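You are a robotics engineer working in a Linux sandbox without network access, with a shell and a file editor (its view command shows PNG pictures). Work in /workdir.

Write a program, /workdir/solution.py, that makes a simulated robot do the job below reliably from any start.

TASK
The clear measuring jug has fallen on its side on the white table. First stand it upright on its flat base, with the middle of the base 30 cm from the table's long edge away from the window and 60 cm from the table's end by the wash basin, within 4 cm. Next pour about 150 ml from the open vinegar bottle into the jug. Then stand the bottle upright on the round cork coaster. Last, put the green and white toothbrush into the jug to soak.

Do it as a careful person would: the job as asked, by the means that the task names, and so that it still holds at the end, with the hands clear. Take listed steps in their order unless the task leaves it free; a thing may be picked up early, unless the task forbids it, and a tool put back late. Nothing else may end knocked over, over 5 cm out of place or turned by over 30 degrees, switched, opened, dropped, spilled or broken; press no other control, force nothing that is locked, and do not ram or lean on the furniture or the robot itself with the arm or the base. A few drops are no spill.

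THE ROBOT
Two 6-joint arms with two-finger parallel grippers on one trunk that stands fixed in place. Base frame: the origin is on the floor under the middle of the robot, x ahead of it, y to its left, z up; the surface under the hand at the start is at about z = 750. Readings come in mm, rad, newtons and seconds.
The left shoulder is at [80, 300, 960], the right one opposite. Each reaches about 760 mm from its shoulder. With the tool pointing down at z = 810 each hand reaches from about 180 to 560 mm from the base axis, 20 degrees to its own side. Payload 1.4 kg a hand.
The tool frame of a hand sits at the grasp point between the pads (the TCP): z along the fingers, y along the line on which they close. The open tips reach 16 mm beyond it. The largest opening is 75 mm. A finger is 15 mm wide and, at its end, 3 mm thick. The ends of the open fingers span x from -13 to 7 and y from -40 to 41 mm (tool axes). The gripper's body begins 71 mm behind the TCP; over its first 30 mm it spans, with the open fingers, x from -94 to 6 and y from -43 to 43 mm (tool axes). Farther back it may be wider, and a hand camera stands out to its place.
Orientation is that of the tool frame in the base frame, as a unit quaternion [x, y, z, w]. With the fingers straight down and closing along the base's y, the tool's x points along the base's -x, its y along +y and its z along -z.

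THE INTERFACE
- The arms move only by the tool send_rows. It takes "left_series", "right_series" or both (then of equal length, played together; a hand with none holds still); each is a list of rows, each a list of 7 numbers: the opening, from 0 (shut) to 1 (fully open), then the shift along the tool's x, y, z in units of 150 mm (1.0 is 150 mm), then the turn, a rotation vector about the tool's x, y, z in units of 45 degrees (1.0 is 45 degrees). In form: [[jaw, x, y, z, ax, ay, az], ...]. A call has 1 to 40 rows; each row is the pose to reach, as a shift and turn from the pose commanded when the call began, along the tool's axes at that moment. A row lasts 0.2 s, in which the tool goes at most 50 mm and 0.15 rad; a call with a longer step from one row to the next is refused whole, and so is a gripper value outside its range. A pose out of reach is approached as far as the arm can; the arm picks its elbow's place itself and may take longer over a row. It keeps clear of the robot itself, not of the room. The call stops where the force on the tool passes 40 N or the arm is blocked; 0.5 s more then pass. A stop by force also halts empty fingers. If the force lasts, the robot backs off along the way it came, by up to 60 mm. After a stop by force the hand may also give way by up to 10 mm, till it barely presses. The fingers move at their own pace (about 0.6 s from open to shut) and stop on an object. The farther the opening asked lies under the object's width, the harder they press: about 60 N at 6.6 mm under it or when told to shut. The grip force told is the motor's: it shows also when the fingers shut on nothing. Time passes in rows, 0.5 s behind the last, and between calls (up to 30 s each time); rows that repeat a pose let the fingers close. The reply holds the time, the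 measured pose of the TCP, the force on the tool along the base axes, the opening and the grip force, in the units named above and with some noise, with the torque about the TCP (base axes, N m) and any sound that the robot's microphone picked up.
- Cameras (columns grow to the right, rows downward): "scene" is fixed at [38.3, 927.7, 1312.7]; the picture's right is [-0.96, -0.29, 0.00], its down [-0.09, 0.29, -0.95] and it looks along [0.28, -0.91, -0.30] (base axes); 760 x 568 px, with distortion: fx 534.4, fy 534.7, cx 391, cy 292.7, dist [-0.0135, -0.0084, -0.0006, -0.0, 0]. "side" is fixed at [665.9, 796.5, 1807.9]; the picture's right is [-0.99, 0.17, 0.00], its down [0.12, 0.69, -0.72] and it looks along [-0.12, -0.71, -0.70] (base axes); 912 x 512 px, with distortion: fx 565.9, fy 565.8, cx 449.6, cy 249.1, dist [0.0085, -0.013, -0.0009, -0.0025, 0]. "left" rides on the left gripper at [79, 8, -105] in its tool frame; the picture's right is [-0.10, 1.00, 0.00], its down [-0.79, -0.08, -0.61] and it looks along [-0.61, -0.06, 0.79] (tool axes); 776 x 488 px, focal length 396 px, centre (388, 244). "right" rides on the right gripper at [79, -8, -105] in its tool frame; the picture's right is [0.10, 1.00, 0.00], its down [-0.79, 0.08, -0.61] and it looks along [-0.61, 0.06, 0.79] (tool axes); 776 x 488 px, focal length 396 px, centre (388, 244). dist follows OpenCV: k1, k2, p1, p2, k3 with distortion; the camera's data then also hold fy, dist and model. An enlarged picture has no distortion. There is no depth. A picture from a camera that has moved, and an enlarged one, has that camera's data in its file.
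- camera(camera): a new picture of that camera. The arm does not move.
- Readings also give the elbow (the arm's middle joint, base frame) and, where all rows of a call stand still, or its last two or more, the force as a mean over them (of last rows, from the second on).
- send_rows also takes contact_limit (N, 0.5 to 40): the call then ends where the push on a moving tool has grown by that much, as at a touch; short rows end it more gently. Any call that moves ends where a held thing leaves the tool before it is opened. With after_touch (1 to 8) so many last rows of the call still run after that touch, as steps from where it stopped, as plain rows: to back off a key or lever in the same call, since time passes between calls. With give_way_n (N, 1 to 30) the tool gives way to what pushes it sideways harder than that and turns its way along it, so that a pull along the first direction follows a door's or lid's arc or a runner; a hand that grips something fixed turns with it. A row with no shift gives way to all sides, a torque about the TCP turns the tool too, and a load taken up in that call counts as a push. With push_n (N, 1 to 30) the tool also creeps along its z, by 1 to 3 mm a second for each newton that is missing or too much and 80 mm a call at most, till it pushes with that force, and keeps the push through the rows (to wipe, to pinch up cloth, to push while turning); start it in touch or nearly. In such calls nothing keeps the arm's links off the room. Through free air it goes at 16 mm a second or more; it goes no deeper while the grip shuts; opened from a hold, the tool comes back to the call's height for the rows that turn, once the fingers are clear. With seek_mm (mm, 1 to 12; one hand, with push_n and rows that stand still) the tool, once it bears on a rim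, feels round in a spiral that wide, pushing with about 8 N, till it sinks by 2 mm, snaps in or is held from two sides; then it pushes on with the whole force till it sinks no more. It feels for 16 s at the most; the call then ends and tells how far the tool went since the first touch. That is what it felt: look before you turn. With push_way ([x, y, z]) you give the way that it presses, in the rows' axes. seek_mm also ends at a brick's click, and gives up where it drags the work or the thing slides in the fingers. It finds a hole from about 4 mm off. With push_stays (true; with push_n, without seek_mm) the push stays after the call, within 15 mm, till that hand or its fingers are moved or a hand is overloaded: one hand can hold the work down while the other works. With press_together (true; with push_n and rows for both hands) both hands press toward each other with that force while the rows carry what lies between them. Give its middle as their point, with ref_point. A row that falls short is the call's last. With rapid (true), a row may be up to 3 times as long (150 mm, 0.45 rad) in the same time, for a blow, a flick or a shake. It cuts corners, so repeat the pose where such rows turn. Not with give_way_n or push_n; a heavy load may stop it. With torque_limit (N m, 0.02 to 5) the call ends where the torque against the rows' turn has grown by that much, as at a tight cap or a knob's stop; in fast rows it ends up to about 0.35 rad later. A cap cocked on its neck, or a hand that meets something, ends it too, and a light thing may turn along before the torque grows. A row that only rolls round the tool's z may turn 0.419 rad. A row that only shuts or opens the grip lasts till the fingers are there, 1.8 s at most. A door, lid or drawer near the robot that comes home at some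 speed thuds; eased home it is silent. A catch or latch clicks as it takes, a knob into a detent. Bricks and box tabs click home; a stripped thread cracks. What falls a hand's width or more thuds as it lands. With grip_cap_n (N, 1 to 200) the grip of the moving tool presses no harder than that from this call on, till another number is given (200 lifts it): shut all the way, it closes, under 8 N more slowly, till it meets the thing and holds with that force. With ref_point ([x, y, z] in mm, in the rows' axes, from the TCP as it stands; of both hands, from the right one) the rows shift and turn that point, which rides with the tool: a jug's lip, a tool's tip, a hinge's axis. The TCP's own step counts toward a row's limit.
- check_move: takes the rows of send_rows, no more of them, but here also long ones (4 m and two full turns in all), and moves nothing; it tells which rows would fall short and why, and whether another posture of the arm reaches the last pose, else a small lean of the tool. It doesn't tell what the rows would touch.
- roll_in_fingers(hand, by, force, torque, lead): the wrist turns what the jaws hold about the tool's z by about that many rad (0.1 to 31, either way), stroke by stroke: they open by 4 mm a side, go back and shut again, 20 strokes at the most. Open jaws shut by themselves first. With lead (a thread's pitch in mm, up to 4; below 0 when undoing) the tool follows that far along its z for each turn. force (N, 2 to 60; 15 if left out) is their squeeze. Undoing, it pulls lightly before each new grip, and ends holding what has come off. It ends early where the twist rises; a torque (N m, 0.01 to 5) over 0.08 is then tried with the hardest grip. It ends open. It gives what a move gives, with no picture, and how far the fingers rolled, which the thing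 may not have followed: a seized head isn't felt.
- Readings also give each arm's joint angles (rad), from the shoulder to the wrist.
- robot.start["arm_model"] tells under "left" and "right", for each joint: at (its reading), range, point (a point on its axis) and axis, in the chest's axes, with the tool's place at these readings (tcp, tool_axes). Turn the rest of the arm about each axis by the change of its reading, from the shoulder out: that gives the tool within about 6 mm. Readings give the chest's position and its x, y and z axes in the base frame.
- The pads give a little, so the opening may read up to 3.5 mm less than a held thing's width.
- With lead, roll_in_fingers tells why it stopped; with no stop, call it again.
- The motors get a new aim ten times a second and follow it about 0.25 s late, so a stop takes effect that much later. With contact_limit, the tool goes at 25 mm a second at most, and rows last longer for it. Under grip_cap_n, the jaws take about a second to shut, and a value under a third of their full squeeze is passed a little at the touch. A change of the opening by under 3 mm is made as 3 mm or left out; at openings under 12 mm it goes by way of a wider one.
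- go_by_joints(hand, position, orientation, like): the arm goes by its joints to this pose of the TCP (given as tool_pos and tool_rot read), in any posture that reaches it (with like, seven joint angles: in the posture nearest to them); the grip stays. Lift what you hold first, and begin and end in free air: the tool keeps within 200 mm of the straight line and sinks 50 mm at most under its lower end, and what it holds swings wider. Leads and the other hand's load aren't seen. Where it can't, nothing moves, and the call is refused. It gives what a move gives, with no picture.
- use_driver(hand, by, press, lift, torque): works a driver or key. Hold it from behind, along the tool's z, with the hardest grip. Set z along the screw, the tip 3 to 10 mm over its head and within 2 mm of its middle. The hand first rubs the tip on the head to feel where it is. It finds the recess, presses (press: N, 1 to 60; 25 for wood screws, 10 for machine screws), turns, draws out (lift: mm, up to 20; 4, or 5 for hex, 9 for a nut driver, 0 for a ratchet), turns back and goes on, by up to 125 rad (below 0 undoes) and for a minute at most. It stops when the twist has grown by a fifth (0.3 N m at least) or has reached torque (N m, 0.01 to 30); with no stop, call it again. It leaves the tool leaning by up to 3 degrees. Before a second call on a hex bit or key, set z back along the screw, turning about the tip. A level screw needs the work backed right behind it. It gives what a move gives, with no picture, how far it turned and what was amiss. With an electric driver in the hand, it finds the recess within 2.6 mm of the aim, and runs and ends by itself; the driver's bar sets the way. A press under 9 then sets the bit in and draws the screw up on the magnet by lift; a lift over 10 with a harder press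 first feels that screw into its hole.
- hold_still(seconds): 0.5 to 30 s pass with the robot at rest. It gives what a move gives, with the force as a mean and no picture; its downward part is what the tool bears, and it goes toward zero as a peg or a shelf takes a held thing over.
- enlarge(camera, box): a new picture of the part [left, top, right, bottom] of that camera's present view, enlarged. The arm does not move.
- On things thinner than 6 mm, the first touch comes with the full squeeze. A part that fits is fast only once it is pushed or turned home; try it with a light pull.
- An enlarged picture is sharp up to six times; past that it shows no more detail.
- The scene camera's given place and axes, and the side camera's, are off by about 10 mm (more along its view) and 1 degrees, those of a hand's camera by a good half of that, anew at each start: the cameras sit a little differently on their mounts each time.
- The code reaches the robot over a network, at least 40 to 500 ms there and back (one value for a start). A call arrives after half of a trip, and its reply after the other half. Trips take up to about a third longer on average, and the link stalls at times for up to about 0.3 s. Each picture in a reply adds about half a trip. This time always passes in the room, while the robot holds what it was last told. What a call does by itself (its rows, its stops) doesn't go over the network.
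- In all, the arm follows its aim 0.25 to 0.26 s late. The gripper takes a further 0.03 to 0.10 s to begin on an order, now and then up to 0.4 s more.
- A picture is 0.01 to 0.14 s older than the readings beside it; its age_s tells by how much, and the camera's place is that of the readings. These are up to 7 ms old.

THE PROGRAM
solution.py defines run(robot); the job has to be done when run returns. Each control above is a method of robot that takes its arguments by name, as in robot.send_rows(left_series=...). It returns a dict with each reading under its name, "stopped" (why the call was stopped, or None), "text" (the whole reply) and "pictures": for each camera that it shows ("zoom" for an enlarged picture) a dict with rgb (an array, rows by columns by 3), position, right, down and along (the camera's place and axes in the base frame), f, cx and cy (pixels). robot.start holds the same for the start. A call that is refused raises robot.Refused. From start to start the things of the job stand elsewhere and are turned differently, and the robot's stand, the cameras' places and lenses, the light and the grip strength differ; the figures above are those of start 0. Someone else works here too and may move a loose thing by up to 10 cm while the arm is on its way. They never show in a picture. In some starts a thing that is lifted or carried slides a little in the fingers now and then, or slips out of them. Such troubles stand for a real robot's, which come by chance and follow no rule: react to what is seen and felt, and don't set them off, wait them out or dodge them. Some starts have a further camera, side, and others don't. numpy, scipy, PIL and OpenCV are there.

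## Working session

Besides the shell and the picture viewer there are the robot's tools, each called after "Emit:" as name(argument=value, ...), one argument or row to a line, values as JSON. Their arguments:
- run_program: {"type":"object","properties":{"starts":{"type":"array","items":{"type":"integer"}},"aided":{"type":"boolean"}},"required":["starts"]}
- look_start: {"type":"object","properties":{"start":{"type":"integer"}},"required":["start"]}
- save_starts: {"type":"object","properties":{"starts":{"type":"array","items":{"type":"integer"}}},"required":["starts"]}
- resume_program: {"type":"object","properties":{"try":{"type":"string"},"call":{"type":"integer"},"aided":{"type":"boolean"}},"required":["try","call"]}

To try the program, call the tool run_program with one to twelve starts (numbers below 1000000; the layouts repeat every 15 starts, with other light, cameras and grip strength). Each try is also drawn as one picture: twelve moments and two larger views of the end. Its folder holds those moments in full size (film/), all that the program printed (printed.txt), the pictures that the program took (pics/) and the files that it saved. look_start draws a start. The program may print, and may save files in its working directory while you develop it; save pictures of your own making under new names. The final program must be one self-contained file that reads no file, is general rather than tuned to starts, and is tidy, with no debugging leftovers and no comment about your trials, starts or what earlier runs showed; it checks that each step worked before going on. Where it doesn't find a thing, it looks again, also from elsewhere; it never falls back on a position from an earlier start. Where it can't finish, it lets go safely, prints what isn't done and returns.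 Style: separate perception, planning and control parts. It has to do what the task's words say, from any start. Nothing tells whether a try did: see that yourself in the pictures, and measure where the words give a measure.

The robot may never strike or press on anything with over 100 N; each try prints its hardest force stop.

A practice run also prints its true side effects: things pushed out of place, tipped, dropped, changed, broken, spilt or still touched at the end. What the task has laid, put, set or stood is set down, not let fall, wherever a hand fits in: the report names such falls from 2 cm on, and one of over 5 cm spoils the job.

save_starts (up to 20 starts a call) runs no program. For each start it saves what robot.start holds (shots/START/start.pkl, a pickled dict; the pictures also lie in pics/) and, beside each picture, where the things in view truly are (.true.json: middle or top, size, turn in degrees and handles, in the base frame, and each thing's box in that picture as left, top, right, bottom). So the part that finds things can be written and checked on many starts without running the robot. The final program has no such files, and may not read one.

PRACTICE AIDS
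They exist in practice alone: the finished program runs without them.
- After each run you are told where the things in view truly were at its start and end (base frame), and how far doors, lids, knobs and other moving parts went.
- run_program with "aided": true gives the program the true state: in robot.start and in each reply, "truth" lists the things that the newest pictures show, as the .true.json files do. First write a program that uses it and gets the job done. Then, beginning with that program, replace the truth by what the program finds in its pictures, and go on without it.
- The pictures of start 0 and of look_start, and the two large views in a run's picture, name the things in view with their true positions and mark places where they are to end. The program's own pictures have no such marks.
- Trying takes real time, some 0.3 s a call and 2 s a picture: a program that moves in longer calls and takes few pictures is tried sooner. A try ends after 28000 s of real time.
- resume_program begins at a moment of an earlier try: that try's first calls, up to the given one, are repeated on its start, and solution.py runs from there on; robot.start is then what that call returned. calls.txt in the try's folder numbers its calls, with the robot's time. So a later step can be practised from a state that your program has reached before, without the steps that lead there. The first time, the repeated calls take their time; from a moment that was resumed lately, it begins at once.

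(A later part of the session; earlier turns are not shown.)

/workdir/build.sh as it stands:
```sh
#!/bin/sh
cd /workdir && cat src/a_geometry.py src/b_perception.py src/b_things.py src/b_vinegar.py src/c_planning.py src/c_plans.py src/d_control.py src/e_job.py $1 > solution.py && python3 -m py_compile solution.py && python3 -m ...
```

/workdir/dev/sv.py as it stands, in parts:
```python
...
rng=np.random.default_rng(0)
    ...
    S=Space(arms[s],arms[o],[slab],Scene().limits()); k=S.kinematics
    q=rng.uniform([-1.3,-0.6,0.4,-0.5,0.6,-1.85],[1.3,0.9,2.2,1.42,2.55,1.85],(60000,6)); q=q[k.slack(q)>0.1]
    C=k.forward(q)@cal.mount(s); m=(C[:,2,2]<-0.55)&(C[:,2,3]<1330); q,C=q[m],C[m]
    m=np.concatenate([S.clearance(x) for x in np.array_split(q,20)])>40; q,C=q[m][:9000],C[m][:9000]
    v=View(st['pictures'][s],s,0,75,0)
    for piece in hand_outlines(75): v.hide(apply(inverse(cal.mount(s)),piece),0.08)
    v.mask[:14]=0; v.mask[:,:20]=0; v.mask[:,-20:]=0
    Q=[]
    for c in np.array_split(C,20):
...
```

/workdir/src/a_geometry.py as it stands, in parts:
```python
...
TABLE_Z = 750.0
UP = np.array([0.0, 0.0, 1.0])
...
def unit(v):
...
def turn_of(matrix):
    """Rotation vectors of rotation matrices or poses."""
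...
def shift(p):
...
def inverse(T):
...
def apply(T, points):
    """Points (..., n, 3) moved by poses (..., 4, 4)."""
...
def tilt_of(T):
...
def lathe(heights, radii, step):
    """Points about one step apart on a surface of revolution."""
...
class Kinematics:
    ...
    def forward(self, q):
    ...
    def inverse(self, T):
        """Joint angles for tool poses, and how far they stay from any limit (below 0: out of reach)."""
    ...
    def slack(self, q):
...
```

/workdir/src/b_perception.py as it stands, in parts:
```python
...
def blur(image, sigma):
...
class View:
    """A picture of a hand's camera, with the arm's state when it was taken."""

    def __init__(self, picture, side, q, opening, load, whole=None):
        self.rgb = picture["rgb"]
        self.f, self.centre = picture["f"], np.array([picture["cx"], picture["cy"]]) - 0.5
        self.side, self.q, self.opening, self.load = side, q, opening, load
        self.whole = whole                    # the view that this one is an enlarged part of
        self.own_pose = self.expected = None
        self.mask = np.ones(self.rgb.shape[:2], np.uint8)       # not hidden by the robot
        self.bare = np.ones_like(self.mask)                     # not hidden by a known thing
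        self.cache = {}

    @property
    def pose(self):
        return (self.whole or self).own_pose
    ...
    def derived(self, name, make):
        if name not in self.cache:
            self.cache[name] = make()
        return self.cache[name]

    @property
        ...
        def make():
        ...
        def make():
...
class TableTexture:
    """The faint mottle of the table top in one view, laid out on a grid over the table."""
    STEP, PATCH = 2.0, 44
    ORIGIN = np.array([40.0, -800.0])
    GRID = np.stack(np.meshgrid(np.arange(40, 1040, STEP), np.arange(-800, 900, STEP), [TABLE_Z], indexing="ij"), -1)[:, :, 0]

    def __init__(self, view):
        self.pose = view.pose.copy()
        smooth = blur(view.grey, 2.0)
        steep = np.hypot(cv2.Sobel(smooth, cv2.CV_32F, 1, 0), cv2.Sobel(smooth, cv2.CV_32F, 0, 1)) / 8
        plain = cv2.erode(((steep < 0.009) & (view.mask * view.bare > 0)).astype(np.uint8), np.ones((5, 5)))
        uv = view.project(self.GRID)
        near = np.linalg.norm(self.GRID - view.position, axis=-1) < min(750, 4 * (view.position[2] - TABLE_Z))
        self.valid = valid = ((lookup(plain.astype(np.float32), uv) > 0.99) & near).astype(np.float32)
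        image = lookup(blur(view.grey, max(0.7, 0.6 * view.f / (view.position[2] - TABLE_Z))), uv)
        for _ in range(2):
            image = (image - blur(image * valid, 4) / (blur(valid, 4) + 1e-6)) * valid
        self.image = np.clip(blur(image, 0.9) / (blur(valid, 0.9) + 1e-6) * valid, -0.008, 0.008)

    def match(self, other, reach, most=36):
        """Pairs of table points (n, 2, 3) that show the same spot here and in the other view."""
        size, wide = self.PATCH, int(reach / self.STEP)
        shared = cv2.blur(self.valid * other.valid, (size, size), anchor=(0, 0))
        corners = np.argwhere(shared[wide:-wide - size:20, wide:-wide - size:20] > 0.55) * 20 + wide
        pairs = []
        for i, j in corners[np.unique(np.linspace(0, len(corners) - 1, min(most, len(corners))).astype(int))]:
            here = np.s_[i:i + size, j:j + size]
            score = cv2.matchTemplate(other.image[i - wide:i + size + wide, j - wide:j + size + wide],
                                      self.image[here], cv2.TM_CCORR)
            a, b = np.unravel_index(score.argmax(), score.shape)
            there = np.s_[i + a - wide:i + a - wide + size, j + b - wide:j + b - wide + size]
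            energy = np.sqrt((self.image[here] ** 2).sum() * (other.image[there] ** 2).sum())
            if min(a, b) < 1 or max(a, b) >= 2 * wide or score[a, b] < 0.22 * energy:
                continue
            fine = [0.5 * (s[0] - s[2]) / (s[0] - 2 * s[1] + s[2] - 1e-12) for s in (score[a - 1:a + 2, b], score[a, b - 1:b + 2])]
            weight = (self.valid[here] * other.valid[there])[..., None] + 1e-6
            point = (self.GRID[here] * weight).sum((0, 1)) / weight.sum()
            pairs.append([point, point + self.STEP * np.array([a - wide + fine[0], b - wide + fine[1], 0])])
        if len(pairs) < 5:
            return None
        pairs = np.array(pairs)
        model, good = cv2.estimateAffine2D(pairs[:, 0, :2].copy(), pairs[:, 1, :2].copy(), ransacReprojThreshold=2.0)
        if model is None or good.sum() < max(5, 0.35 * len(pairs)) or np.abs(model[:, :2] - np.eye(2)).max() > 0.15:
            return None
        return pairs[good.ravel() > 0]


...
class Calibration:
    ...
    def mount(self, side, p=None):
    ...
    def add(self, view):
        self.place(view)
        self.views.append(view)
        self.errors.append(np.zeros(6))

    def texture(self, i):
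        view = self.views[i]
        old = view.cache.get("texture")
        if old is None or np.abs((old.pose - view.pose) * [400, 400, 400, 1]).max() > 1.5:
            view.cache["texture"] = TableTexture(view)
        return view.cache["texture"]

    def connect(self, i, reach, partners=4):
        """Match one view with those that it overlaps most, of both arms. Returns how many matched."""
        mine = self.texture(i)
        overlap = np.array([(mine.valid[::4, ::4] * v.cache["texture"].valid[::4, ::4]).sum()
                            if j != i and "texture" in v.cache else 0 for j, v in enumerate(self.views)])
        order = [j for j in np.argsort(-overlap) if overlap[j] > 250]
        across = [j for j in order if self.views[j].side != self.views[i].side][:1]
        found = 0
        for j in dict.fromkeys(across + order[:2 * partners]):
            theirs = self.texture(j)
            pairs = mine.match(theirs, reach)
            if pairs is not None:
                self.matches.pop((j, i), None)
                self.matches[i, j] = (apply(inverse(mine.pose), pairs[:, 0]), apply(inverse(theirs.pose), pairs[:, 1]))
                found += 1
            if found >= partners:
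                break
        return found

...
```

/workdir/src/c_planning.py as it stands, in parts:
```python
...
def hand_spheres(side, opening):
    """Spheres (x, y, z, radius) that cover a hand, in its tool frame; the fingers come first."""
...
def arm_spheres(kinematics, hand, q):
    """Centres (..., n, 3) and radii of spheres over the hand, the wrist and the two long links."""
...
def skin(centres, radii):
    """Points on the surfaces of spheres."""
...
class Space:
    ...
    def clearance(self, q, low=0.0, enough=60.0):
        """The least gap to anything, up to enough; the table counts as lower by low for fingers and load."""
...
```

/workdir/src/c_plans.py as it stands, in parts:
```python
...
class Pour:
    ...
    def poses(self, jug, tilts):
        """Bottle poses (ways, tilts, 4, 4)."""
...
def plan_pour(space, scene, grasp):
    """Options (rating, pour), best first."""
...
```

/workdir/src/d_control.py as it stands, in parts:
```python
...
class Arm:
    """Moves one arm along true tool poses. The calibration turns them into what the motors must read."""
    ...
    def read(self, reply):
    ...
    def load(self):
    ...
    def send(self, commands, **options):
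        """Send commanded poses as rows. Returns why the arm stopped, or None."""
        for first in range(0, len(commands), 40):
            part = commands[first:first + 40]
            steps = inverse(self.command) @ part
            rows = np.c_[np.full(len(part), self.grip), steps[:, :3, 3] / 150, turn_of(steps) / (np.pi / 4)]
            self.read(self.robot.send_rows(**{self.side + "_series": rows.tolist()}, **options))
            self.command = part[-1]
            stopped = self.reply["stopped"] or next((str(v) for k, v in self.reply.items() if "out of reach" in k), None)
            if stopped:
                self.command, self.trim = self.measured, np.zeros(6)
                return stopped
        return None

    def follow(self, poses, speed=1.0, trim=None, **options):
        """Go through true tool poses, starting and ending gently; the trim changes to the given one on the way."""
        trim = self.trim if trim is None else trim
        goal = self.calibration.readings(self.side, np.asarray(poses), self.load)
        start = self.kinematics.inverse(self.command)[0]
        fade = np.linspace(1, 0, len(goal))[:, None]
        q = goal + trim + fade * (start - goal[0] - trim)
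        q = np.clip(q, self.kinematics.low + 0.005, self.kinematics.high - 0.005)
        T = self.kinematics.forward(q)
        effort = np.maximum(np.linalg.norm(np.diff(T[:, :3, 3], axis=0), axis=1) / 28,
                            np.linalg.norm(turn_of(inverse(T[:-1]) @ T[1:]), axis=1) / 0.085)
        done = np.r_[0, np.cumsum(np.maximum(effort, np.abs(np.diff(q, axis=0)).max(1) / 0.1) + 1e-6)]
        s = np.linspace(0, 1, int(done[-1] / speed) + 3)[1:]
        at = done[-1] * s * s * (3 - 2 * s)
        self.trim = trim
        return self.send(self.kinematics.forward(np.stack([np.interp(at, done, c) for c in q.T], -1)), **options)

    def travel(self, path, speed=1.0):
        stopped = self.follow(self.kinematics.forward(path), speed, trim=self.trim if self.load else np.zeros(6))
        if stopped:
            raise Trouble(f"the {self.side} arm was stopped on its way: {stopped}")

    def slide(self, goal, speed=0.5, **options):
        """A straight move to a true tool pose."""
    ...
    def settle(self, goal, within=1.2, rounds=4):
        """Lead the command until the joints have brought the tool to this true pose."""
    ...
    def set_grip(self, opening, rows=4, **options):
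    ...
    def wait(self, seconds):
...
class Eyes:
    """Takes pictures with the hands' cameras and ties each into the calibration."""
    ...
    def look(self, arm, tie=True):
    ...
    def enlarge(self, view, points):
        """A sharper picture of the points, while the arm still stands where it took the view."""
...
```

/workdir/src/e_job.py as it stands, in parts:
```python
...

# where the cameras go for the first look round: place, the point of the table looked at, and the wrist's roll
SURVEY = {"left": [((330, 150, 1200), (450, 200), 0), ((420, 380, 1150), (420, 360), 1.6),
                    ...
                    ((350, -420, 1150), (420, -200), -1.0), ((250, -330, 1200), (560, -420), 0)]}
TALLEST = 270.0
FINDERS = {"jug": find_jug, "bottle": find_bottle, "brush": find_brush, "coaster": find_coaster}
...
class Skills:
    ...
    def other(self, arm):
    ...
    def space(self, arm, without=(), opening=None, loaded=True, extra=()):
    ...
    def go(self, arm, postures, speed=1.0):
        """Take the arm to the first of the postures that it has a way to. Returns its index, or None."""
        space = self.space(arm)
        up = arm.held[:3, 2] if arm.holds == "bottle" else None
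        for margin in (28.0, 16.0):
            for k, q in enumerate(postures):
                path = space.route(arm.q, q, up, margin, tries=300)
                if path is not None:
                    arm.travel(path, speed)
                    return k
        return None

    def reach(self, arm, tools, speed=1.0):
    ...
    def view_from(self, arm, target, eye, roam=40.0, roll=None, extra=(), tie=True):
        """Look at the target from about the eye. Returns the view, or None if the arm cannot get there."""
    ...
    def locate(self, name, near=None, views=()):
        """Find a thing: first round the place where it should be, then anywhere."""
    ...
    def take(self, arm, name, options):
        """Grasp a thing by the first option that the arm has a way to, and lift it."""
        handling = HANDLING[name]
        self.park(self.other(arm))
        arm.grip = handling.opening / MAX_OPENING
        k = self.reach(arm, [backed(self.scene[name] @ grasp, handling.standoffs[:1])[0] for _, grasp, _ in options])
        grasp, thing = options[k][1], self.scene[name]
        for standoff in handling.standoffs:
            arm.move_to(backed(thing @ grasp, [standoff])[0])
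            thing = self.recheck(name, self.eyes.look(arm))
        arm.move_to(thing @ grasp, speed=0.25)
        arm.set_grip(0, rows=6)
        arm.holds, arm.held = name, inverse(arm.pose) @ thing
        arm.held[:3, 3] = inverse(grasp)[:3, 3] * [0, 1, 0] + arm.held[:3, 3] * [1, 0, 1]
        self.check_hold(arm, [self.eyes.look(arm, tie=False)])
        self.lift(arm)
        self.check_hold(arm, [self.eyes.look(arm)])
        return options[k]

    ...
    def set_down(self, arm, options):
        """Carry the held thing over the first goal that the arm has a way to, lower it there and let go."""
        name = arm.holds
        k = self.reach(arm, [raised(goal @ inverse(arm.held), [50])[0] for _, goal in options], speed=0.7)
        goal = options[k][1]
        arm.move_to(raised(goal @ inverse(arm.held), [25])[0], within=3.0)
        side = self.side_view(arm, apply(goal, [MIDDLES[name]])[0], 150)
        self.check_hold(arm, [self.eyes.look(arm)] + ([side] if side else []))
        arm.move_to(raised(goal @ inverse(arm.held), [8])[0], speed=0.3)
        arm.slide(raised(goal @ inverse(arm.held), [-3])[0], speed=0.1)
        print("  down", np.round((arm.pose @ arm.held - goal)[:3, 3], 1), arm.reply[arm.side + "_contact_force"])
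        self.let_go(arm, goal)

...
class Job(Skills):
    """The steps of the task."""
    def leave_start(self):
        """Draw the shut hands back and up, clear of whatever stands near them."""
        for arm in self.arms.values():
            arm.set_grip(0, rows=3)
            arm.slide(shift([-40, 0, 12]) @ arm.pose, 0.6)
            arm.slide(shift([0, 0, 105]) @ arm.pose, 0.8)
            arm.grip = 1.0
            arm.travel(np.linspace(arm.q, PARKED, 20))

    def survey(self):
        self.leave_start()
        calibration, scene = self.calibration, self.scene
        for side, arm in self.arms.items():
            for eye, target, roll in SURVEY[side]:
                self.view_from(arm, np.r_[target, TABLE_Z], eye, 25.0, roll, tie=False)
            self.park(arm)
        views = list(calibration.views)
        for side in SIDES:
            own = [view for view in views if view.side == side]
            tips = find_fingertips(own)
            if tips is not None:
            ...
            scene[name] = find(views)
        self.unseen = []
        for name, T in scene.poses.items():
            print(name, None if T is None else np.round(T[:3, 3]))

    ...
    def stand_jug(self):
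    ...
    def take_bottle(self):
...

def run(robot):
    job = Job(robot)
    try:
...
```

```bash
cd /workdir && python3 - <<'E'
s=open('dev/sv.py').read()
a=s.index("    q=rng.uniform"); b=s.index("    v=View(")
s=s[:a]+'''    q=rng.uniform([-1.3,-0.6,0.4,-0.5,0.6,-1.85],[1.3,0.9,2.2,1.42,2.55,1.85],(60000,6))
    for it in range(3):
        if it: q=q[rng.choice(len(q),30000,p=(lambda x:x/x.sum())(np.exp((C[:,0,3]-C[:,2,3]/2)/80)))]+rng.normal(size=(30000,6))*[.3,.1,.1,.1,.2,.2]
        q=q[(k.slack(q)>0.1)&(np.abs(q[:,0])<1.1)]
        C=k.forward(q)@cal.mount(s); m=(C[:,2,2]<-0.55)&(C[:,2,3]<1300); q,C=q[m],C[m]
        m=np.concatenate([S.clearance(x) for x in np.array_split(q,20)])>36; q,C=q[m][:9000],C[m][:9000]
'''+s[b:]
open('dev/sv.py','w').write(s)
E
python3 dev/sv.py
```

```text
left 9000
right 9000
0.8519969789639001
0.8750227309523317
0.8823501503148007
0.8858477612839145
left [[-0.67, -0.35, 1.79, 1.31, 1.46, 1.77], [-0.6, -0.18, 1.75, 1.39, 1.02, 1.95], [-0.95, -0.36, 1.85, 1.43, 1.1, 1.64], [0.89, -0.11, 1.52, 1.34, 1.62, -0.55], [1.08, -0.14, 1.57, 1.05, 1.98, -1.89], [0.73, -0.36, 1.8, 1.41, 2.32, -1.87], [0.24, -0.19, 1.86, 1.18, 2.44, -1.29], [0.35, -0.11, 1.43, 1.38, 1.77, -0.59]] 8.316093499085316
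[[318.0, 342.0, 1192.0], [356.0, 344.0, 1221.0], [279.0, 370.0, 1214.0], [231.0, 205.0, 1159.0], [318.0, 93.0, 1276.0], [306.0, 250.0, 1272.0], [285.0, 373.0, 1227.0], [256.0, 319.0, 1191.0]]
right [[0.03, -0.34, 1.73, 1.38, 1.37, 1.29], [-0.3, -0.31, 1.71, 1.41, 1.13, 1.79], [0.46, -0.31, 1.97, 0.71, 0.81, 1.81], [0.41, -0.23, 1.7, 1.43, 2.34, -0.58], [-0.08, -0.51, 1.98, 1.18, 2.03, -1.41], [0.81, 0.0, 1.29, 1.38, 1.9, -1.95], [0.89, -0.17, 1.52, 1.35, 2.19, -1.79]] 8.739825999047499
[[221.0, -169.0, 1194.0], [306.0, -233.0, 1243.0], [208.0, -80.0, 1238.0], [205.0, -343.0, 1214.0], [203.0, -450.0, 1202.0], [380.0, -146.0, 1286.0], [325.0, -185.0, 1297.0]]
11111211111122222222222222222223322111111111
12222223322223342222223243233333333332211111
22233343333333344322222333333444444333322211
22223333323443333333222233323445444434433222
11222233323333323433332233334543444554433321
11222232233343334443333233343345444333333311
11222333323333423345432233444334433334233111
11123332222221234343432233322221222344323111
01222222102211121222222233222221223333221111

00000111112211112100121112211111121111111222
00002111111111221323332222332211322211123332
00012331211122334433355333233333322222222222
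01222344423234444444454444334445533222221222
12222334444344544242233343334434555654412211
11112123343443244433233244543223344455322110
00000133345432223444433335533222223332121110
00001114433222112112122212211212323311111100
00000000011011111100022221000001121011111100
```

```bash
cd /workdir && python3 - <<'E'
s=open('/workdir/src/b_perception.py').read()
s=s.replace('''    """A picture of a hand's camera, with the arm's state when it was taken."""
''','''    """A picture of a hand's camera, with the arm's state when it was taken."""
    DERIVED = {}                              # the images made from pictures most lately
''').replace('''        self.cache = {}

    @property
    def pose''','''        self.texture = None

    def forget(self):
        self.rgb = self.mask = self.bare = None

    @property
    def pose''').replace('''        if name not in self.cache:
            self.cache[name] = make()
        return self.cache[name]
''','''        image = View.DERIVED.pop((self, name), None)
        View.DERIVED[self, name] = image = make() if image is None else image
        if len(View.DERIVED) > 44:
            del View.DERIVED[next(iter(View.DERIVED))]
        return image
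''')
s=s.replace('''        self.valid = valid = ((lookup''','''        valid = ((lookup''').replace('''        self.image = np.clip(blur(image, 0.9) / (blur(valid, 0.9) + 1e-6) * valid, -0.008, 0.008)
''','''        image = np.clip(blur(image, 0.9) / (blur(valid, 0.9) + 1e-6) * valid / 0.008, -1, 1)
        self.image, self.valid = np.round(127 * image).astype(np.int8), valid.astype(np.uint8)
''').replace('''        shared = cv2.blur(self.valid * other.valid, (size''','''        mine, theirs = self.image.astype(np.float32), other.image.astype(np.float32)
        shared = cv2.blur(np.float32(self.valid * other.valid), (size''').replace('''cv2.matchTemplate(other.image[i - wide:i + size + wide, j - wide:j + size + wide],
                                      self.image[here], cv2.TM_CCORR)''','''cv2.matchTemplate(theirs[i - wide:i + size + wide, j - wide:j + size + wide], mine[here], cv2.TM_CCORR)''').replace("(self.image[here] ** 2).sum() * (other.image[there] ** 2).sum()","(mine[here] ** 2).sum() * (theirs[there] ** 2).sum()")
s=s.replace('''        self.errors.append(np.zeros(6))
''','''        self.errors.append(np.zeros(6))
        if len(self.views) > 24:
            self.views[-25].forget()
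''').replace('''        old = view.cache.get("texture")
        if old is None or np.abs((old.pose - view.pose) * [400, 400, 400, 1]).max() > 1.5:
            view.cache["texture"] = TableTexture(view)
        return view.cache["texture"]
''','''        if view.texture is None or view.rgb is not None and np.abs((view.texture.pose - view.pose) * [400, 400, 400, 1]).max() > 2:
            view.texture = TableTexture(view)
        return view.texture
''').replace('''v.cache["texture"].valid[::4, ::4]).sum()
                            if j != i and "texture" in v.cache else 0 for j, v in enumerate(self.views)])''','''v.texture.valid[::4, ::4]).sum(dtype=int) if j != i and v.texture else 0
                            for j, v in enumerate(self.views)])''')
s=s.replace('''np.arange(-800, 900, STEP), [TABLE_Z], indexing="ij"), -1)[:, :, 0]''','''np.arange(-800, 900, STEP), [TABLE_Z], indexing="ij"), -1)[:, :, 0]''')
open('/workdir/src/b_perception.py','w').write(s)

s=open('/workdir/src/d_control.py').read()
a=s.index('        T = self.kinematics.forward(q)\n        effort'); b=s.index('    def travel')
s=s[:a]+'''        T = self.kinematics.forward(q)
        effort = np.maximum(np.linalg.norm(np.diff(T[:, :3, 3], axis=0), axis=1) / 40,
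                            np.linalg.norm(turn_of(inverse(T[:-1]) @ T[1:]), axis=1) / 0.125)
        done = np.r_[0, np.cumsum(np.maximum(effort, np.abs(np.diff(q, axis=0)).max(1) / 0.14) + 1e-6)]
        calls = int(done[-1] / speed / 36) + 1
        rows = np.arange(int(done[-1] / speed / calls) + 4) + 0.5
        at = np.cumsum(np.tile(np.minimum(3, np.minimum(rows, rows[::-1])), calls))
        commands = self.kinematics.forward(np.stack([np.interp(at / at[-1] * done[-1], done, c) for c in q.T], -1))
        self.trim = trim
        return next(filter(None, (self.send(part, **options) for part in np.split(commands, calls))), None)

'''+s[b:]
a=s.index('        for first in range(0, len(commands), 40)'); b=s.index('    def follow')
s=s[:a]+'''        steps = inverse(self.command) @ commands
        rows = np.c_[np.full(len(steps), self.grip), steps[:, :3, 3] / 150, turn_of(steps) / (np.pi / 4)]
        self.read(self.robot.send_rows(**{self.side + "_series": rows.tolist()}, **options))
        self.command = commands[-1]
        stopped = self.reply["stopped"] or next((str(v) for k, v in self.reply.items() if "out of reach" in k), None)
        if stopped:
            self.command, self.trim = self.measured, np.zeros(6)
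        return stopped

'''+s[b:]
open('/workdir/src/d_control.py','w').write(s)

s=open('/workdir/src/e_job.py').read()
a=s.index('# where the cameras go'); b=s.index('TALLEST =')
s=s[:a]+'''# postures for the first look round; together they show each part of the table from several sides
SURVEY = {"left": [(-0.67, -0.35, 1.79, 1.31, 1.46, 1.77), (-0.60, -0.18, 1.75, 1.39, 1.02, 1.90),
                   (-0.95, -0.36, 1.85, 1.40, 1.10, 1.64), (0.89, -0.11, 1.52, 1.34, 1.62, -0.55),
                   (1.08, -0.14, 1.57, 1.05, 1.98, -1.89), (0.73, -0.36, 1.80, 1.40, 2.32, -1.87),
                   (0.24, -0.19, 1.86, 1.18, 2.44, -1.29), (0.35, -0.11, 1.43, 1.38, 1.77, -0.59)],
          "right": [(0.03, -0.34, 1.73, 1.38, 1.37, 1.29), (-0.30, -0.31, 1.71, 1.40, 1.13, 1.79),
                    (0.46, -0.31, 1.97, 0.71, 0.81, 1.81), (0.41, -0.23, 1.70, 1.40, 2.34, -0.58),
                    (-0.08, -0.51, 1.98, 1.18, 2.03, -1.41), (0.81, 0.00, 1.29, 1.38, 1.90, -1.90),
                    (0.89, -0.17, 1.52, 1.35, 2.19, -1.79)]}
'''+s[b:]
s=s.replace('''            for eye, target, roll in SURVEY[side]:
                self.view_from(arm, np.r_[target, TABLE_Z], eye, 25.0, roll, tie=False)
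''','''            for q in SURVEY[side]:
                if self.go(arm, [np.array(q)]) is not None:
                    self.eyes.look(arm, tie=False)
''')
s=s.replace('''        self.unseen = []
        for name''','''        for name in ("coaster", "bottle", "jug"):
            if scene[name] is None:
                self.locate(name)
        self.unseen = []
        for name''')
s=s.replace("0.6)\n            arm.slide(shift([0, 0, 105]) @ arm.pose, 0.8)","0.5)\n            arm.slide(shift([0, 0, 105]) @ arm.pose, 0.6)")
s=s.replace("speed=0.25)\n        arm.set_grip(0","speed=0.2)\n        arm.set_grip(0").replace("arm.travel(path, speed)","arm.travel(path, speed * (1 if margin > 20 else 0.6))").replace("in options], speed=0.7)","in options], speed=0.6)")
s=s[:s.index('def run(robot)')]
open('/workdir/src/e_job.py','w').write(s)
E
cat > dev/harness.py <<'E'
# ---- development harness ----
import pickle, os, resource, time
class _Counting:
    def __init__(s, robot, n=0): s.r, s.n, s.start, s.Refused = robot, n, robot.start, robot.Refused
    def __getattr__(s, k):
        f = getattr(s.r, k)
        def call(**kw):
            out = f(**kw); s.n += 1; return out
        return call
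class _P(pickle.Pickler):
    def persistent_id(s, o):
        if isinstance(o, type) and globals().get(o.__name__) is o and o.__module__ == Job.__module__: return o.__name__
        if isinstance(o, _Counting): return "robot"
def _load(path, robot=None):
    u = pickle.Unpickler(open(path, "rb")); u.persistent_load = lambda k: robot if k == "robot" else globals()[k]
    return u.load()
def _save(o, path):
    with open(path, "wb") as f: _P(f).dump(o)
def _checkpoint(job, name):
    r = job.eyes.robot; _save((job, r.n), f"cp_{name}.pkl")
    print(f"== {name}: call {r.n}, t {max(a.reply['time_s'] for a in job.arms.values()):.0f}, cpu {time.process_time():.0f}, mem {resource.getrusage(0).ru_maxrss >> 10}", flush=True)
_SENDS = []
def _patch():
    send, mask = Arm.send, Eyes.mask
    def logged(s, commands, **kw):
        q0, c0 = s.reading, s.kinematics.inverse(s.command)[0]; out = send(s, commands, **kw)
        _SENDS.append((s.side, s.load, q0, c0, s.kinematics.inverse(commands)[0], s.reading, out, s.reply[s.side + "_contact_force"], s.reply[s.side + "_moment"])); return out
    Arm.send = logged
    def masked(s, view):
        mask(s, view); os.makedirs("views", exist_ok=True)
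        _save((view, dict(s.scene.poses), {k: (a.pose, a.held) for k, a in s.arms.items()}), f"views/{s.robot.n:04d}.pkl")
    Eyes.mask = masked
def _start(robot, path=None):
    _patch(); r = _Counting(robot)
    if path is None: return Job(r)
    job, r.n = _load(path, r); return job
E
cat > dev/r1.py <<'E'
def run(robot):
    job = _start(robot)
    try:
        job.survey(); _checkpoint(job, "survey")
        job.stand_jug(); _checkpoint(job, "jug")
        job.take_bottle(); _checkpoint(job, "bottle")
        arm = job.arms["left"]; scene = job.scene; jug = scene["jug"]
        options = plan_pour(job.space(arm, opening=66, loaded=False), scene, inverse(arm.held))
        k = job.reach(arm, [p.poses(jug, np.array([0.0]))[0] @ inverse(arm.held) for _, p in options], 0.6)
        pour = options[k][1]; print("way", np.degrees(pour.way), options[k][0])
        tools = lambda a, b: pour.poses(jug, np.radians(np.linspace(a, b, 12))) @ inverse(arm.held)
        swept = skin(*arm_spheres(arm.kinematics, hand_spheres("left", 66), arm.kinematics.inverse(tools(0, 100))[0]))
        helper = job.other(arm); target = jug[:3, 3] + [0, 0, 40]
        toward = unit((helper.kinematics.base - target) * [1, 1, 0])
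        view = job.view_from(helper, target, target + 250 * toward + 110 * UP, roam=40.0, extra=[swept])
        base = apply(jug, lathe([0, 45], [55, 55], 10))
        job.eyes.enlarge(view, base); job.pour = pour
        _checkpoint(job, "pour")
        arm.follow(tools(0, 45), 0.4); arm.settle(tools(0, 45)[-1], 2)
        last = 45
        for tilt in (50, 55, 58, 61, 64, 67, 70, 73, 76, 79):
            arm.follow(tools(last, tilt), 0.1); last = tilt
            arm.wait(1.5)
            print(tilt, np.degrees(tilt_of(arm.pose @ arm.held)).round(1), arm.reply["left_contact_force"], arm.reply["left_moment"], arm.reply.get("sound"), [k for k in arm.reply if not k.startswith(("left", "right"))])
            job.eyes.look(helper, tie=False); job.eyes.enlarge(view, base)
        arm.follow(tools(last, 0), 0.5); job.eyes.enlarge(view, base)
        _checkpoint(job, "poured")
    finally:
        _save(_SENDS, "sends.pkl")
E
./build.sh "dev/harness.py dev/r1.py"
```

```text
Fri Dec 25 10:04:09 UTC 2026
```

Emit:
run_program(
  starts=[2,4,11],
)

```text
start 2: the program ran to its end; ended at 364 s after 179 calls; force stops 0; side effects: vinegar is still touched; picture: runs/009_start2/film.png
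truly, at the start (base frame, mm): measuring jug middle [423.0, -133.0, 798.0], turned -81.0 degrees; white table top [720.0, -90.0, 750.0], turned -90.0 degrees; vinegar bottle middle [527.0, 193.0, 866.0], turned 83.0 degrees; coaster middle [482.0, 493.0, 753.0], turned -82.0 degrees; old toothbrush middle [288.0, -209.0, 758.0], turned -63.0 degrees; lid middle [330.0, 323.0, 759.0], turned -90.0 degrees; spray bottle trigger middle [480.0, -305.0, 975.0], turned to -0.0 degrees (shut 0.0, open 20.0); spray bottle middle [515.0, -317.0, 885.0], turned -20.0 degrees; dry dropping middle [611.0, 328.0, 752.0], turned -35.0 degrees; blue cold water paddle middle [750.0, 348.0, 950.0], turned to -0.0 degrees (shut 0.0, open 20.0); red hot water paddle middle [754.0, 451.0, 950.0], turned to -0.0 degrees (shut 0.0, open 20.0); drip tray grille middle [782.0, 402.0, 778.0], turned -92.0 degrees; drip tray middle [782.0, 402.0, 768.0], turned -92.0 degrees; bar of soap middle [649.0, -70.0, 765.0], turned -90.0 degrees
truly, at the end (base frame, mm): measuring jug middle [434.0, 73.0, 822.0], turned 15.0 degrees; white table top [720.0, -90.0, 750.0], turned -90.0 degrees; vinegar bottle middle [547.0, 182.0, 925.0], turned 80.0 degrees; coaster middle [482.0, 493.0, 753.0], turned -82.0 degrees; old toothbrush middle [288.0, -209.0, 758.0], turned -63.0 degrees; blue cold water paddle middle [750.0, 348.0, 950.0], turned to -0.0 degrees (shut 0.0, open 20.0); bar of soap middle [649.0, -70.0, 765.0], turned -90.0 degrees; dry dropping middle [756.0, 273.0, 751.0], turned -155.0 degrees; lid middle [330.0, 323.0, 759.0], turned -90.0 degrees; spray bottle trigger middle [480.0, -305.0, 975.0], turned to -0.0 degrees (shut 0.0, open 20.0); spray bottle middle [515.0,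 -317.0, 885.0], turned -20.0 degrees; red hot water paddle middle [754.0, 451.0, 950.0], turned to -0.0 degrees (shut 0.0, open 20.0); drip tray grille middle [782.0, 402.0, 778.0], turned -92.0 degrees; grey and yellow cloth middle [873.0, 123.0, 761.0], its own corners [[791.0, 190.0, 753.0], [742.0, 195.0, 753.0], [850.0, 228.0, 753.0], [782.0, 155.0, 758.0]], 32% lying open; drip tray middle [782.0, 402.0, 768.0], turned -92.0 degrees; water dispenser middle [890.0, 397.0, 942.0], turned -92.0 degrees
truly, parts that move: spray bottle trigger turns from 0 (shut) to 20 (open) degrees: -0 at the start, -0 to -0 on the way, -0 at the end; blue cold water paddle turns from 0 (shut) to 20 (open) degrees: -0 at the start, -0 to -0 on the way, -0 at the end; red hot water paddle turns from 0 (shut) to 20 (open) degrees: -0 at the start, -0 to -0 on the way, -0 at the end
-0.5 -0.1] [ 0.     0.003 -0.006 -0.042  0.006  0.012]
  hold jug [13.4  1.1 -1.2] [ 1.7 -9.2  1.2] 0.46 1.45 3.7
  move [ 1.3 -0.4  2.2] [ 0.  -0.6 -0.1] -> [0.3 0.7 0.3] [-0.3  0.3  0.2] [-0.004 -0.003 -0.019 -0.022 -0.004  0.008]
  down [ 3.2 -2.   3. ] [-0.2, -1.2, -0.2]
jug at [-0.1 -4.1  0. ] True
== jug: call 95, t 223, cpu 71, mem 440
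  move [-3.1  2.1 -1.1] [-0.4 -0.   1. ] -> [ 0.7 -0.3  0. ] [ 0.2  0.2 -0.4] [ 0.     0.009 -0.001  0.005 -0.005  0.004]
  recheck bottle [-3.8  0.5  0. ] 0.55 0.72 [-0.  0. -0.]
  move [-1.6 -1.2 -2.5] [ 0.5 -0.1 -0.2] -> [1.4 0.3 1.1] [-0.1 -0.  -0.1] [ 0.003 -0.001  0.002  0.005  0.003 -0.001]
  recheck bottle [-0.5 -3.3  0. ] 0.49 0.73 [-0.  0.  0.]
  move [-1.1 -1.6 -1.5] [-0.1  0.1  0.3] -> [-0.8  0.6  0.1] [-0.   0.   0.2] [ 0.001  0.011 -0.014  0.007 -0.002  0.005]
  hold bottle [10.3 -0.1  1.4] [ 0.6  2.  -0.9] 0.61 0.35 64.0
  move [ 46.4 -11.5   2.4] [ 0.1  5.5 -6.9] -> [ 2.4 -0.7 -0.4] [ 0.   0.6 -0.6] [ 0.001 -0.055 -0.037 -0.078 -0.057  0.006]
  hold bottle [-3.5 -0.   1.2] [1.8 0.7 0.5] 0.58 0.36 64.0
== bottle: call 119, t 273, cpu 78, mem 440
way 255.00000000000003 1.298758708400694
== pour: call 124, t 282, cpu 81, mem 440
50 49.3 [2.2, -0.2, -4.9] [-0.23, 0.05, -0.05] None ['stopped', 'text', 'time_s', 'chest position', 'chest axes', 'pictures']
55 53.9 [1.3, 0.9, -3.7] [-0.25, 0.05, -0.04] None ['stopped', 'text', 'time_s', 'chest position', 'chest axes', 'pictures']
58 56.6 [-0.9, 0.8, -5.0] [-0.29, -0.01, -0.03] None ['stopped', 'text', 'time_s', 'chest position', 'chest axes', 'pictures']
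61 59.8 [-0.9, 0.4, -4.8] [-0.25, 0.03, -0.06] None ['stopped', 'text', 'time_s', 'chest position', 'chest axes', 'pictures']
64 62.3 [-1.1, 0.8, -5.1] [-0.26, 0.0, -0.04] None ['stopped', 'text', 'time_s', 'chest position', 'chest axes', 'pictures']
67 65.0 [0.1, 0.2, -4.7] [-0.27, 0.02, -0.03] None ['stopped', 'text', 'time_s', 'chest position', 'chest axes', 'pictures']
70 68.1 [-0.7, 1.3, -6.3] [-0.31, -0.05, -0.03] None ['stopped', 'text', 'time_s', 'chest position', 'chest axes', 'pictures']
73 70.6 [-0.3, 1.2, -4.9] [-0.25, 0.04, -0.06] None ['stopped', 'text', 'time_s', 'chest position', 'chest axes', 'pictures']
76 73.6 [-0.8, 0.8, -6.7] [-0.29, -0.01, 0.0] None ['stopped', 'text', 'time_s', 'chest position', 'chest axes', 'pictures']
79 76.7 [-6.1, 3.9, -8.6] [-0.31, -0.1, -0.1] None ['stopped', 'text', 'time_s', 'chest position', 'chest axes', 'pictures']
== poured: call 179, t 363, cpu 83, mem 440

start 4: the program crashed; ended at 149 s after 60 calls; force stops 0; side effects: none; picture: runs/009_start4/film.png
truly, at the start (base frame, mm): measuring jug middle [423.0, -83.0, 798.0], turned -81.0 degrees; white table top [720.0, -40.0, 750.0], turned -90.0 degrees; vinegar bottle middle [446.0, 303.0, 866.0], turned -60.0 degrees; coaster middle [535.0, 468.0, 753.0], turned -92.0 degrees; old toothbrush middle [269.0, -183.0, 758.0], turned 80.0 degrees; spray bottle middle [515.0, -246.0, 885.0], turned -20.0 degrees; spray bottle trigger middle [480.0, -234.0, 975.0], turned to -0.0 degrees (shut 0.0, open 20.0); lid middle [330.0, 394.0, 759.0], turned -90.0 degrees; dispenser plug middle [670.0, -575.0, 930.0], turned 180.0 degrees; bar of soap middle [649.0, -20.0, 765.0], turned -90.0 degrees
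truly, at the end (base frame, mm): measuring jug middle [423.0, -83.0, 798.0], turned -81.0 degrees; white table top [720.0, -40.0, 750.0], turned -90.0 degrees; vinegar bottle middle [446.0, 303.0, 866.0], turned -60.0 degrees; coaster middle [535.0, 468.0, 753.0], turned -92.0 degrees; old toothbrush middle [269.0, -183.0, 758.0], turned 80.0 degrees; spray bottle trigger middle [480.0, -234.0, 975.0], turned to -0.0 degrees (shut 0.0, open 20.0); lid middle [330.0, 394.0, 759.0], turned -90.0 degrees; spray bottle middle [515.0, -246.0, 885.0], turned -20.0 degrees
truly, parts that move: spray bottle trigger turns from 0 (shut) to 20 (open) degrees: -0 at the start, -0 to -0 on the way, -0 at the end; blue cold water paddle turns from 0 (shut) to 20 (open) degrees: -0 at the start, -0 to -0 on the way, -0 at the end
sprayer [ 506. -264.  750.]
jug [218. 570. 794.]
bottle [448. 293. 750.]
brush [ 261. -191.  755.]
coaster [541. 456. 750.]
== survey: call 55, t 108, cpu 50, mem 409
  move [-0.3 -2.4 -1. ] [-0.2 -0.4  0.8] -> [-0.5  0.3  0.6] [ 0.1  0.  -0.3] [-0.005  0.007  0.008 -0.008 -0.008  0.005]
  recheck jug [-13.2  22.7   0. ] 0.21 0.42 [ 0.  0. -0.]
Traceback (most recent call last):
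  File "solution.py", line 1700, in run
    job.stand_jug(); _checkpoint(job, "jug")
    ~~~~~~~~~~~~~^^
  File "solution.py", line 1646, in stand_jug
    self.take(arm, "jug", options)
    ~~~~~~~~~^^^^^^^^^^^^^^^^^^^^^
  File "solution.py", line 1549, in take
    thing = self.recheck(name, self.eyes.look(arm))
  File "solution.py", line 1521, in recheck
    raise Trouble(f"the {name} is no longer where it was")
<run_path>.Trouble: the jug is no longer where it was

start 11: the program ran to its end; ended at 402 s after 180 calls; force stops 0; side effects: vinegar is still touched; picture: runs/009_start11/film.png
truly, at the start (base frame, mm): measuring jug middle [473.0, -83.0, 798.0], turned -81.0 degrees; white table top [770.0, -40.0, 750.0], turned -90.0 degrees; vinegar bottle middle [609.0, 269.0, 866.0], turned 9.0 degrees; coaster middle [554.0, 427.0, 753.0], turned 107.0 degrees; old toothbrush middle [428.0, -261.0, 758.0], turned -98.0 degrees; lid middle [461.0, 320.0, 759.0], turned -90.0 degrees; spray bottle trigger middle [611.0, -308.0, 975.0], turned to -0.0 degrees (shut 0.0, open 20.0); spray bottle middle [646.0, -320.0, 885.0], turned -20.0 degrees; blue cold water paddle middle [800.0, 398.0, 950.0], turned to -0.0 degrees (shut 0.0, open 20.0); dispenser plug middle [720.0, -575.0, 930.0], turned 180.0 degrees; bar of soap middle [699.0, -20.0, 765.0], turned -90.0 degrees
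truly, at the end (base frame, mm): measuring jug middle [566.0, 96.0, 822.0], turned -3.0 degrees; white table top [770.0, -40.0, 750.0], turned -90.0 degrees; vinegar bottle middle [584.0, 236.0, 902.0], turned -25.0 degrees; coaster middle [554.0, 427.0, 753.0], turned 107.0 degrees; old toothbrush middle [428.0, -261.0, 758.0], turned -98.0 degrees; lid middle [461.0, 320.0, 759.0], turned -90.0 degrees; blue cold water paddle middle [800.0, 398.0, 950.0], turned to -0.0 degrees (shut 0.0, open 20.0); bar of soap middle [699.0, -20.0, 765.0], turned -90.0 degrees; red hot water paddle middle [804.0, 501.0, 950.0], turned to -0.0 degrees (shut 0.0, open 20.0); drip tray grille middle [832.0, 452.0, 778.0], turned -92.0 degrees; drip tray middle [832.0, 452.0, 768.0], turned -92.0 degrees; grey and yellow cloth middle [923.0, 173.0, 761.0], its own corners [[841.0, 240.0, 753.0], [792.0, 245.0, 753.0], [900.0, 278.0, 753.0], [832.0, 205.0, 758.0]], 32% lying open; spray bottle trigger middle [611.0, -308.0, 975.0], turned to -0.0 degrees (shut 0.0, open 20.0); spray bottle middle [646.0, -320.0, 885.0], turned -20.0 degrees; water dispenser middle [940.0, 447.0, 942.0], turned -92.0 degrees; dry dropping middle [827.0, 520.0, 1135.0], turned -39.0 degrees
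truly, parts that move: spray bottle trigger turns from 0 (shut) to 20 (open) degrees: -0 at the start, -0 to -0 on the way, -0 at the end; blue cold water paddle turns from 0 (shut) to 20 (open) degrees: -0 at the start, -0 to -0 on the way, -0 at the end; red hot water paddle turns from 0 (shut) to 20 (open) degrees: -0 at the start, -0 to -0 on the way, -0 at the end
0.4] [-0.4 -0.5 -0.6] -> [ 0.5 -0.1  0.5] [ 0.1  0.1 -0.2] [-0.005  0.002 -0.016 -0.02  -0.013  0.002]
  down [ 3.4 -1.2  1.3] [0.1, -1.5, 0.7]
jug at [-0.4 -1.5  0. ] True
== jug: call 93, t 216, cpu 70, mem 432
  move [-3.8 -1.7  0.3] [ 0.2 -0.2 -0.2] -> [ 0.5  0.4 -0.9] [-0.  -0.1 -0.2] [-0.001  0.007  0.007 -0.007  0.002 -0.006]
  recheck bottle [6.5 2.6 0. ] 0.42 0.69 [ 0.  0. -0.]
  move [ 1.5  0.3 -2.7] [-0.3 -0.2 -0. ] -> [ 0.1 -0.2 -0.4] [-0.2 -0.1  0.1] [-0.003  0.011 -0.007  0.006 -0.005 -0.007]
  recheck bottle [-4.9  1.1  0. ] 0.45 0.65 [-0. -0.  0.]
  move [ 1.4 -0.4  0.3] [-0.2  0.1  0.1] -> [ 0.2 -0.5  0.5] [0.3 0.  0.2] [-0.002  0.005 -0.006  0.005  0.    -0.001]
  hold bottle [-8.9  0.2  6.6] [-1.7 11.1  1.1] 0.6 0.33 62.9
  move [60.   0.6 -3.7] [-0.1  9.2  0.3] -> [46.7  0.6 -7.9] [-0.1  8.6  0.2] [0. 0. 0. 0. 0. 0.]
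  hold bottle [-6.5 -5.2  4.9] [-3.1  1.1  3.5] 0.55 0.44 62.9
== bottle: call 118, t 271, cpu 77, mem 432
way 255.00000000000003 1.2990805465508855
== pour: call 123, t 312, cpu 181, mem 432
50 48.7 [-1.6, 0.0, -7.0] [-0.17, 0.08, -0.03] None ['stopped', 'text', 'time_s', 'chest position', 'chest axes', 'stops so far', 'pictures']
55 53.3 [-2.3, 0.1, -5.9] [-0.22, 0.05, 0.01] None ['stopped', 'text', 'time_s', 'chest position', 'chest axes', 'stops so far', 'pictures']
58 56.2 [-2.0, 1.5, -4.8] [-0.28, 0.04, -0.01] None ['stopped', 'text', 'time_s', 'chest position', 'chest axes', 'stops so far', 'pictures']
61 59.3 [-1.4, 0.1, -5.5] [-0.24, 0.01, -0.06] None ['stopped', 'text', 'time_s', 'chest position', 'chest axes', 'stops so far', 'pictures']
64 62.4 [0.9, 0.1, -5.7] [-0.2, 0.04, -0.01] None ['stopped', 'text', 'time_s', 'chest position', 'chest axes', 'stops so far', 'pictures']
67 65.2 [1.0, 0.1, -5.9] [-0.23, 0.02, -0.06] None ['stopped', 'text', 'time_s', 'chest position', 'chest axes', 'stops so far', 'pictures']
70 68.2 [0.9, 0.4, -7.4] [-0.26, -0.02, -0.04] None ['stopped', 'text', 'time_s', 'chest position', 'chest axes', 'stops so far', 'pictures']
73 71.3 [2.7, 0.6, -8.1] [-0.21, 0.0, -0.03] None ['stopped', 'text', 'time_s', 'chest position', 'chest axes', 'stops so far', 'pictures']
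76 74.1 [4.7, -0.6, -7.8] [-0.22, 0.03, -0.06] None ['stopped', 'text', 'time_s', 'chest position', 'chest axes', 'stops so far', 'pictures']
79 76.9 [3.1, -0.2, -9.5] [-0.24, 0.02, -0.05] None ['stopped', 'text', 'time_s', 'chest position', 'chest axes', 'stops so far', 'pictures']
== poured: call 180, t 402, cpu 183, mem 432
```

```bash
cd /workdir; ls runs/009_start2/pics/*.png | tail -n 32 | tr '\n' ' ' | sed 's#runs/009_start2/pics/##g'; python3 dev/mont.py 4 440 $(ls runs/009_start2/pics/*.png | tail -n 29 | head -n 10) $(ls runs/009_start2/pics/*.png | tail -n 3| head -n 2); grep -v "send_rows$" runs/009_start11/calls.txt | grep -v "hold_still$\|camera$\|enlarge$"
```

```text
095_left.png 102_right.png 105_left.png 115_left.png 119_left.png 126_left.png 134_left.png 140_left.png 146_left.png 150_right.png 151_zoom.png 159_right.png 160_zoom.png 165_right.png 166_zoom.png 170_right.png 171_zoom.png 176_right.png 177_zoom.png 181_right.png 182_zoom.png 186_right.png 187_zoom.png 192_right.png 193_zoom.png 197_right.png 198_zoom.png 202_right.png 203_zoom.png 208_right.png 209_zoom.png 211_zoom.png 
```

View /workdir/view/a.png

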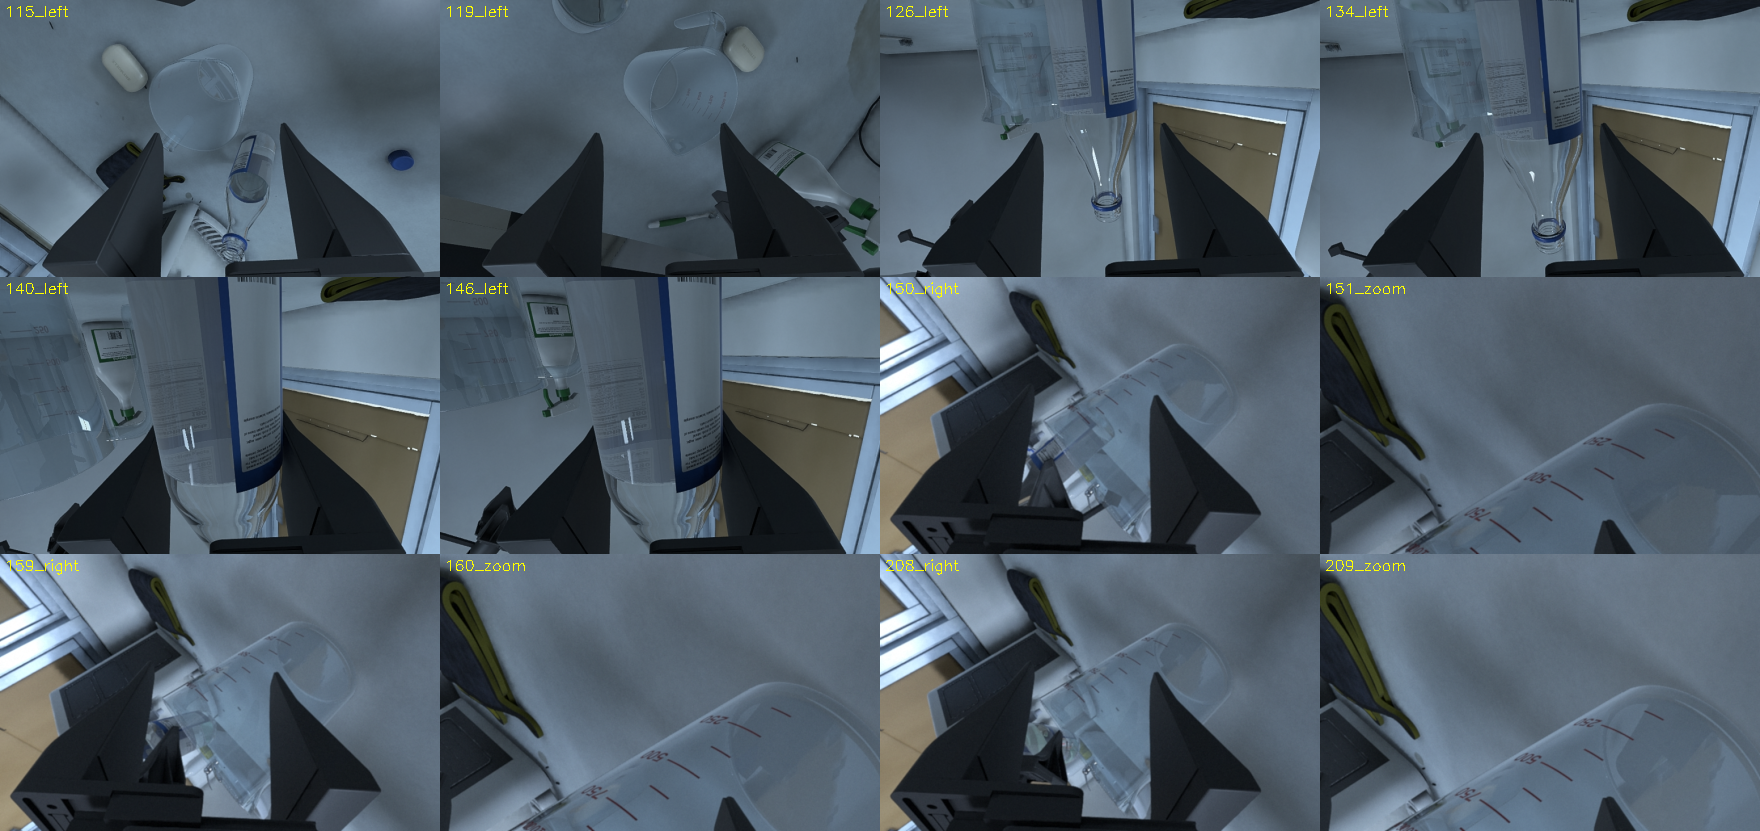

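```bash
cd /workdir && grep -n "stop" runs/009_start11/printed.txt | head -3 | cut -c1-200; python3 - <<'E'
import pickle,numpy as np
S=pickle.load(open('/workdir/runs/009_start11/sends.pkl','rb'))
for i,s in enumerate(S):
    if s[6]: print(i,s[0],s[1],s[4][-1].round(2),s[5].round(2),s[6],s[7])
E
python3 dev/mont.py 2 776 $(ls runs/009_start11/pics/*.png | tail -n 23 | head -n 2) $(ls runs/009_start11/pics/*.png | tail -n 3| head -n 2)
```

```text
32:50 48.7 [-1.6, 0.0, -7.0] [-0.17, 0.08, -0.03] None ['stopped', 'text', 'time_s', 'chest position', 'chest axes', 'stops so far', 'pictures']
33:55 53.3 [-2.3, 0.1, -5.9] [-0.22, 0.05, 0.01] None ['stopped', 'text', 'time_s', 'chest position', 'chest axes', 'stops so far', 'pictures']
34:58 56.2 [-2.0, 1.5, -4.8] [-0.28, 0.04, -0.01] None ['stopped', 'text', 'time_s', 'chest position', 'chest axes', 'stops so far', 'pictures']
61 left 0.7 [ 0.04  0.42  1.98 -0.78  1.57  0.03] [ 0.05  0.51  2.04 -0.52  1.57  0.03] stopped in row 4 (left hand): the arm was blocked; the commanded pose is now the measured one [-0.8, 0.9, -4.1]
62 left 0.7 [ 0.05  0.45  2.   -0.78  1.57  0.03] [ 0.05  0.5   2.06 -0.64  1.57  0.03] stopped in row 4 (left hand): the arm was blocked; the commanded pose is now the measured one [0.0, 0.1, -3.8]
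63 left 0.7 [ 0.05  0.45  1.99 -0.68  1.57  0.03] [ 0.05  0.5   2.05 -0.55  1.57  0.03] stopped in row 4 (left hand): the arm was blocked; the commanded pose is now the measured one [1.1, 0.3, -3.4]
70 left 0.7 [ 0.06  0.39  2.14 -0.7   1.14 -0.83] [ 0.06  0.44  2.2  -0.57  1.14 -0.78] stopped in row 4 (left hand): the arm was blocked; the commanded pose is now the measured one [-0.9, 1.4, -3.8]
```

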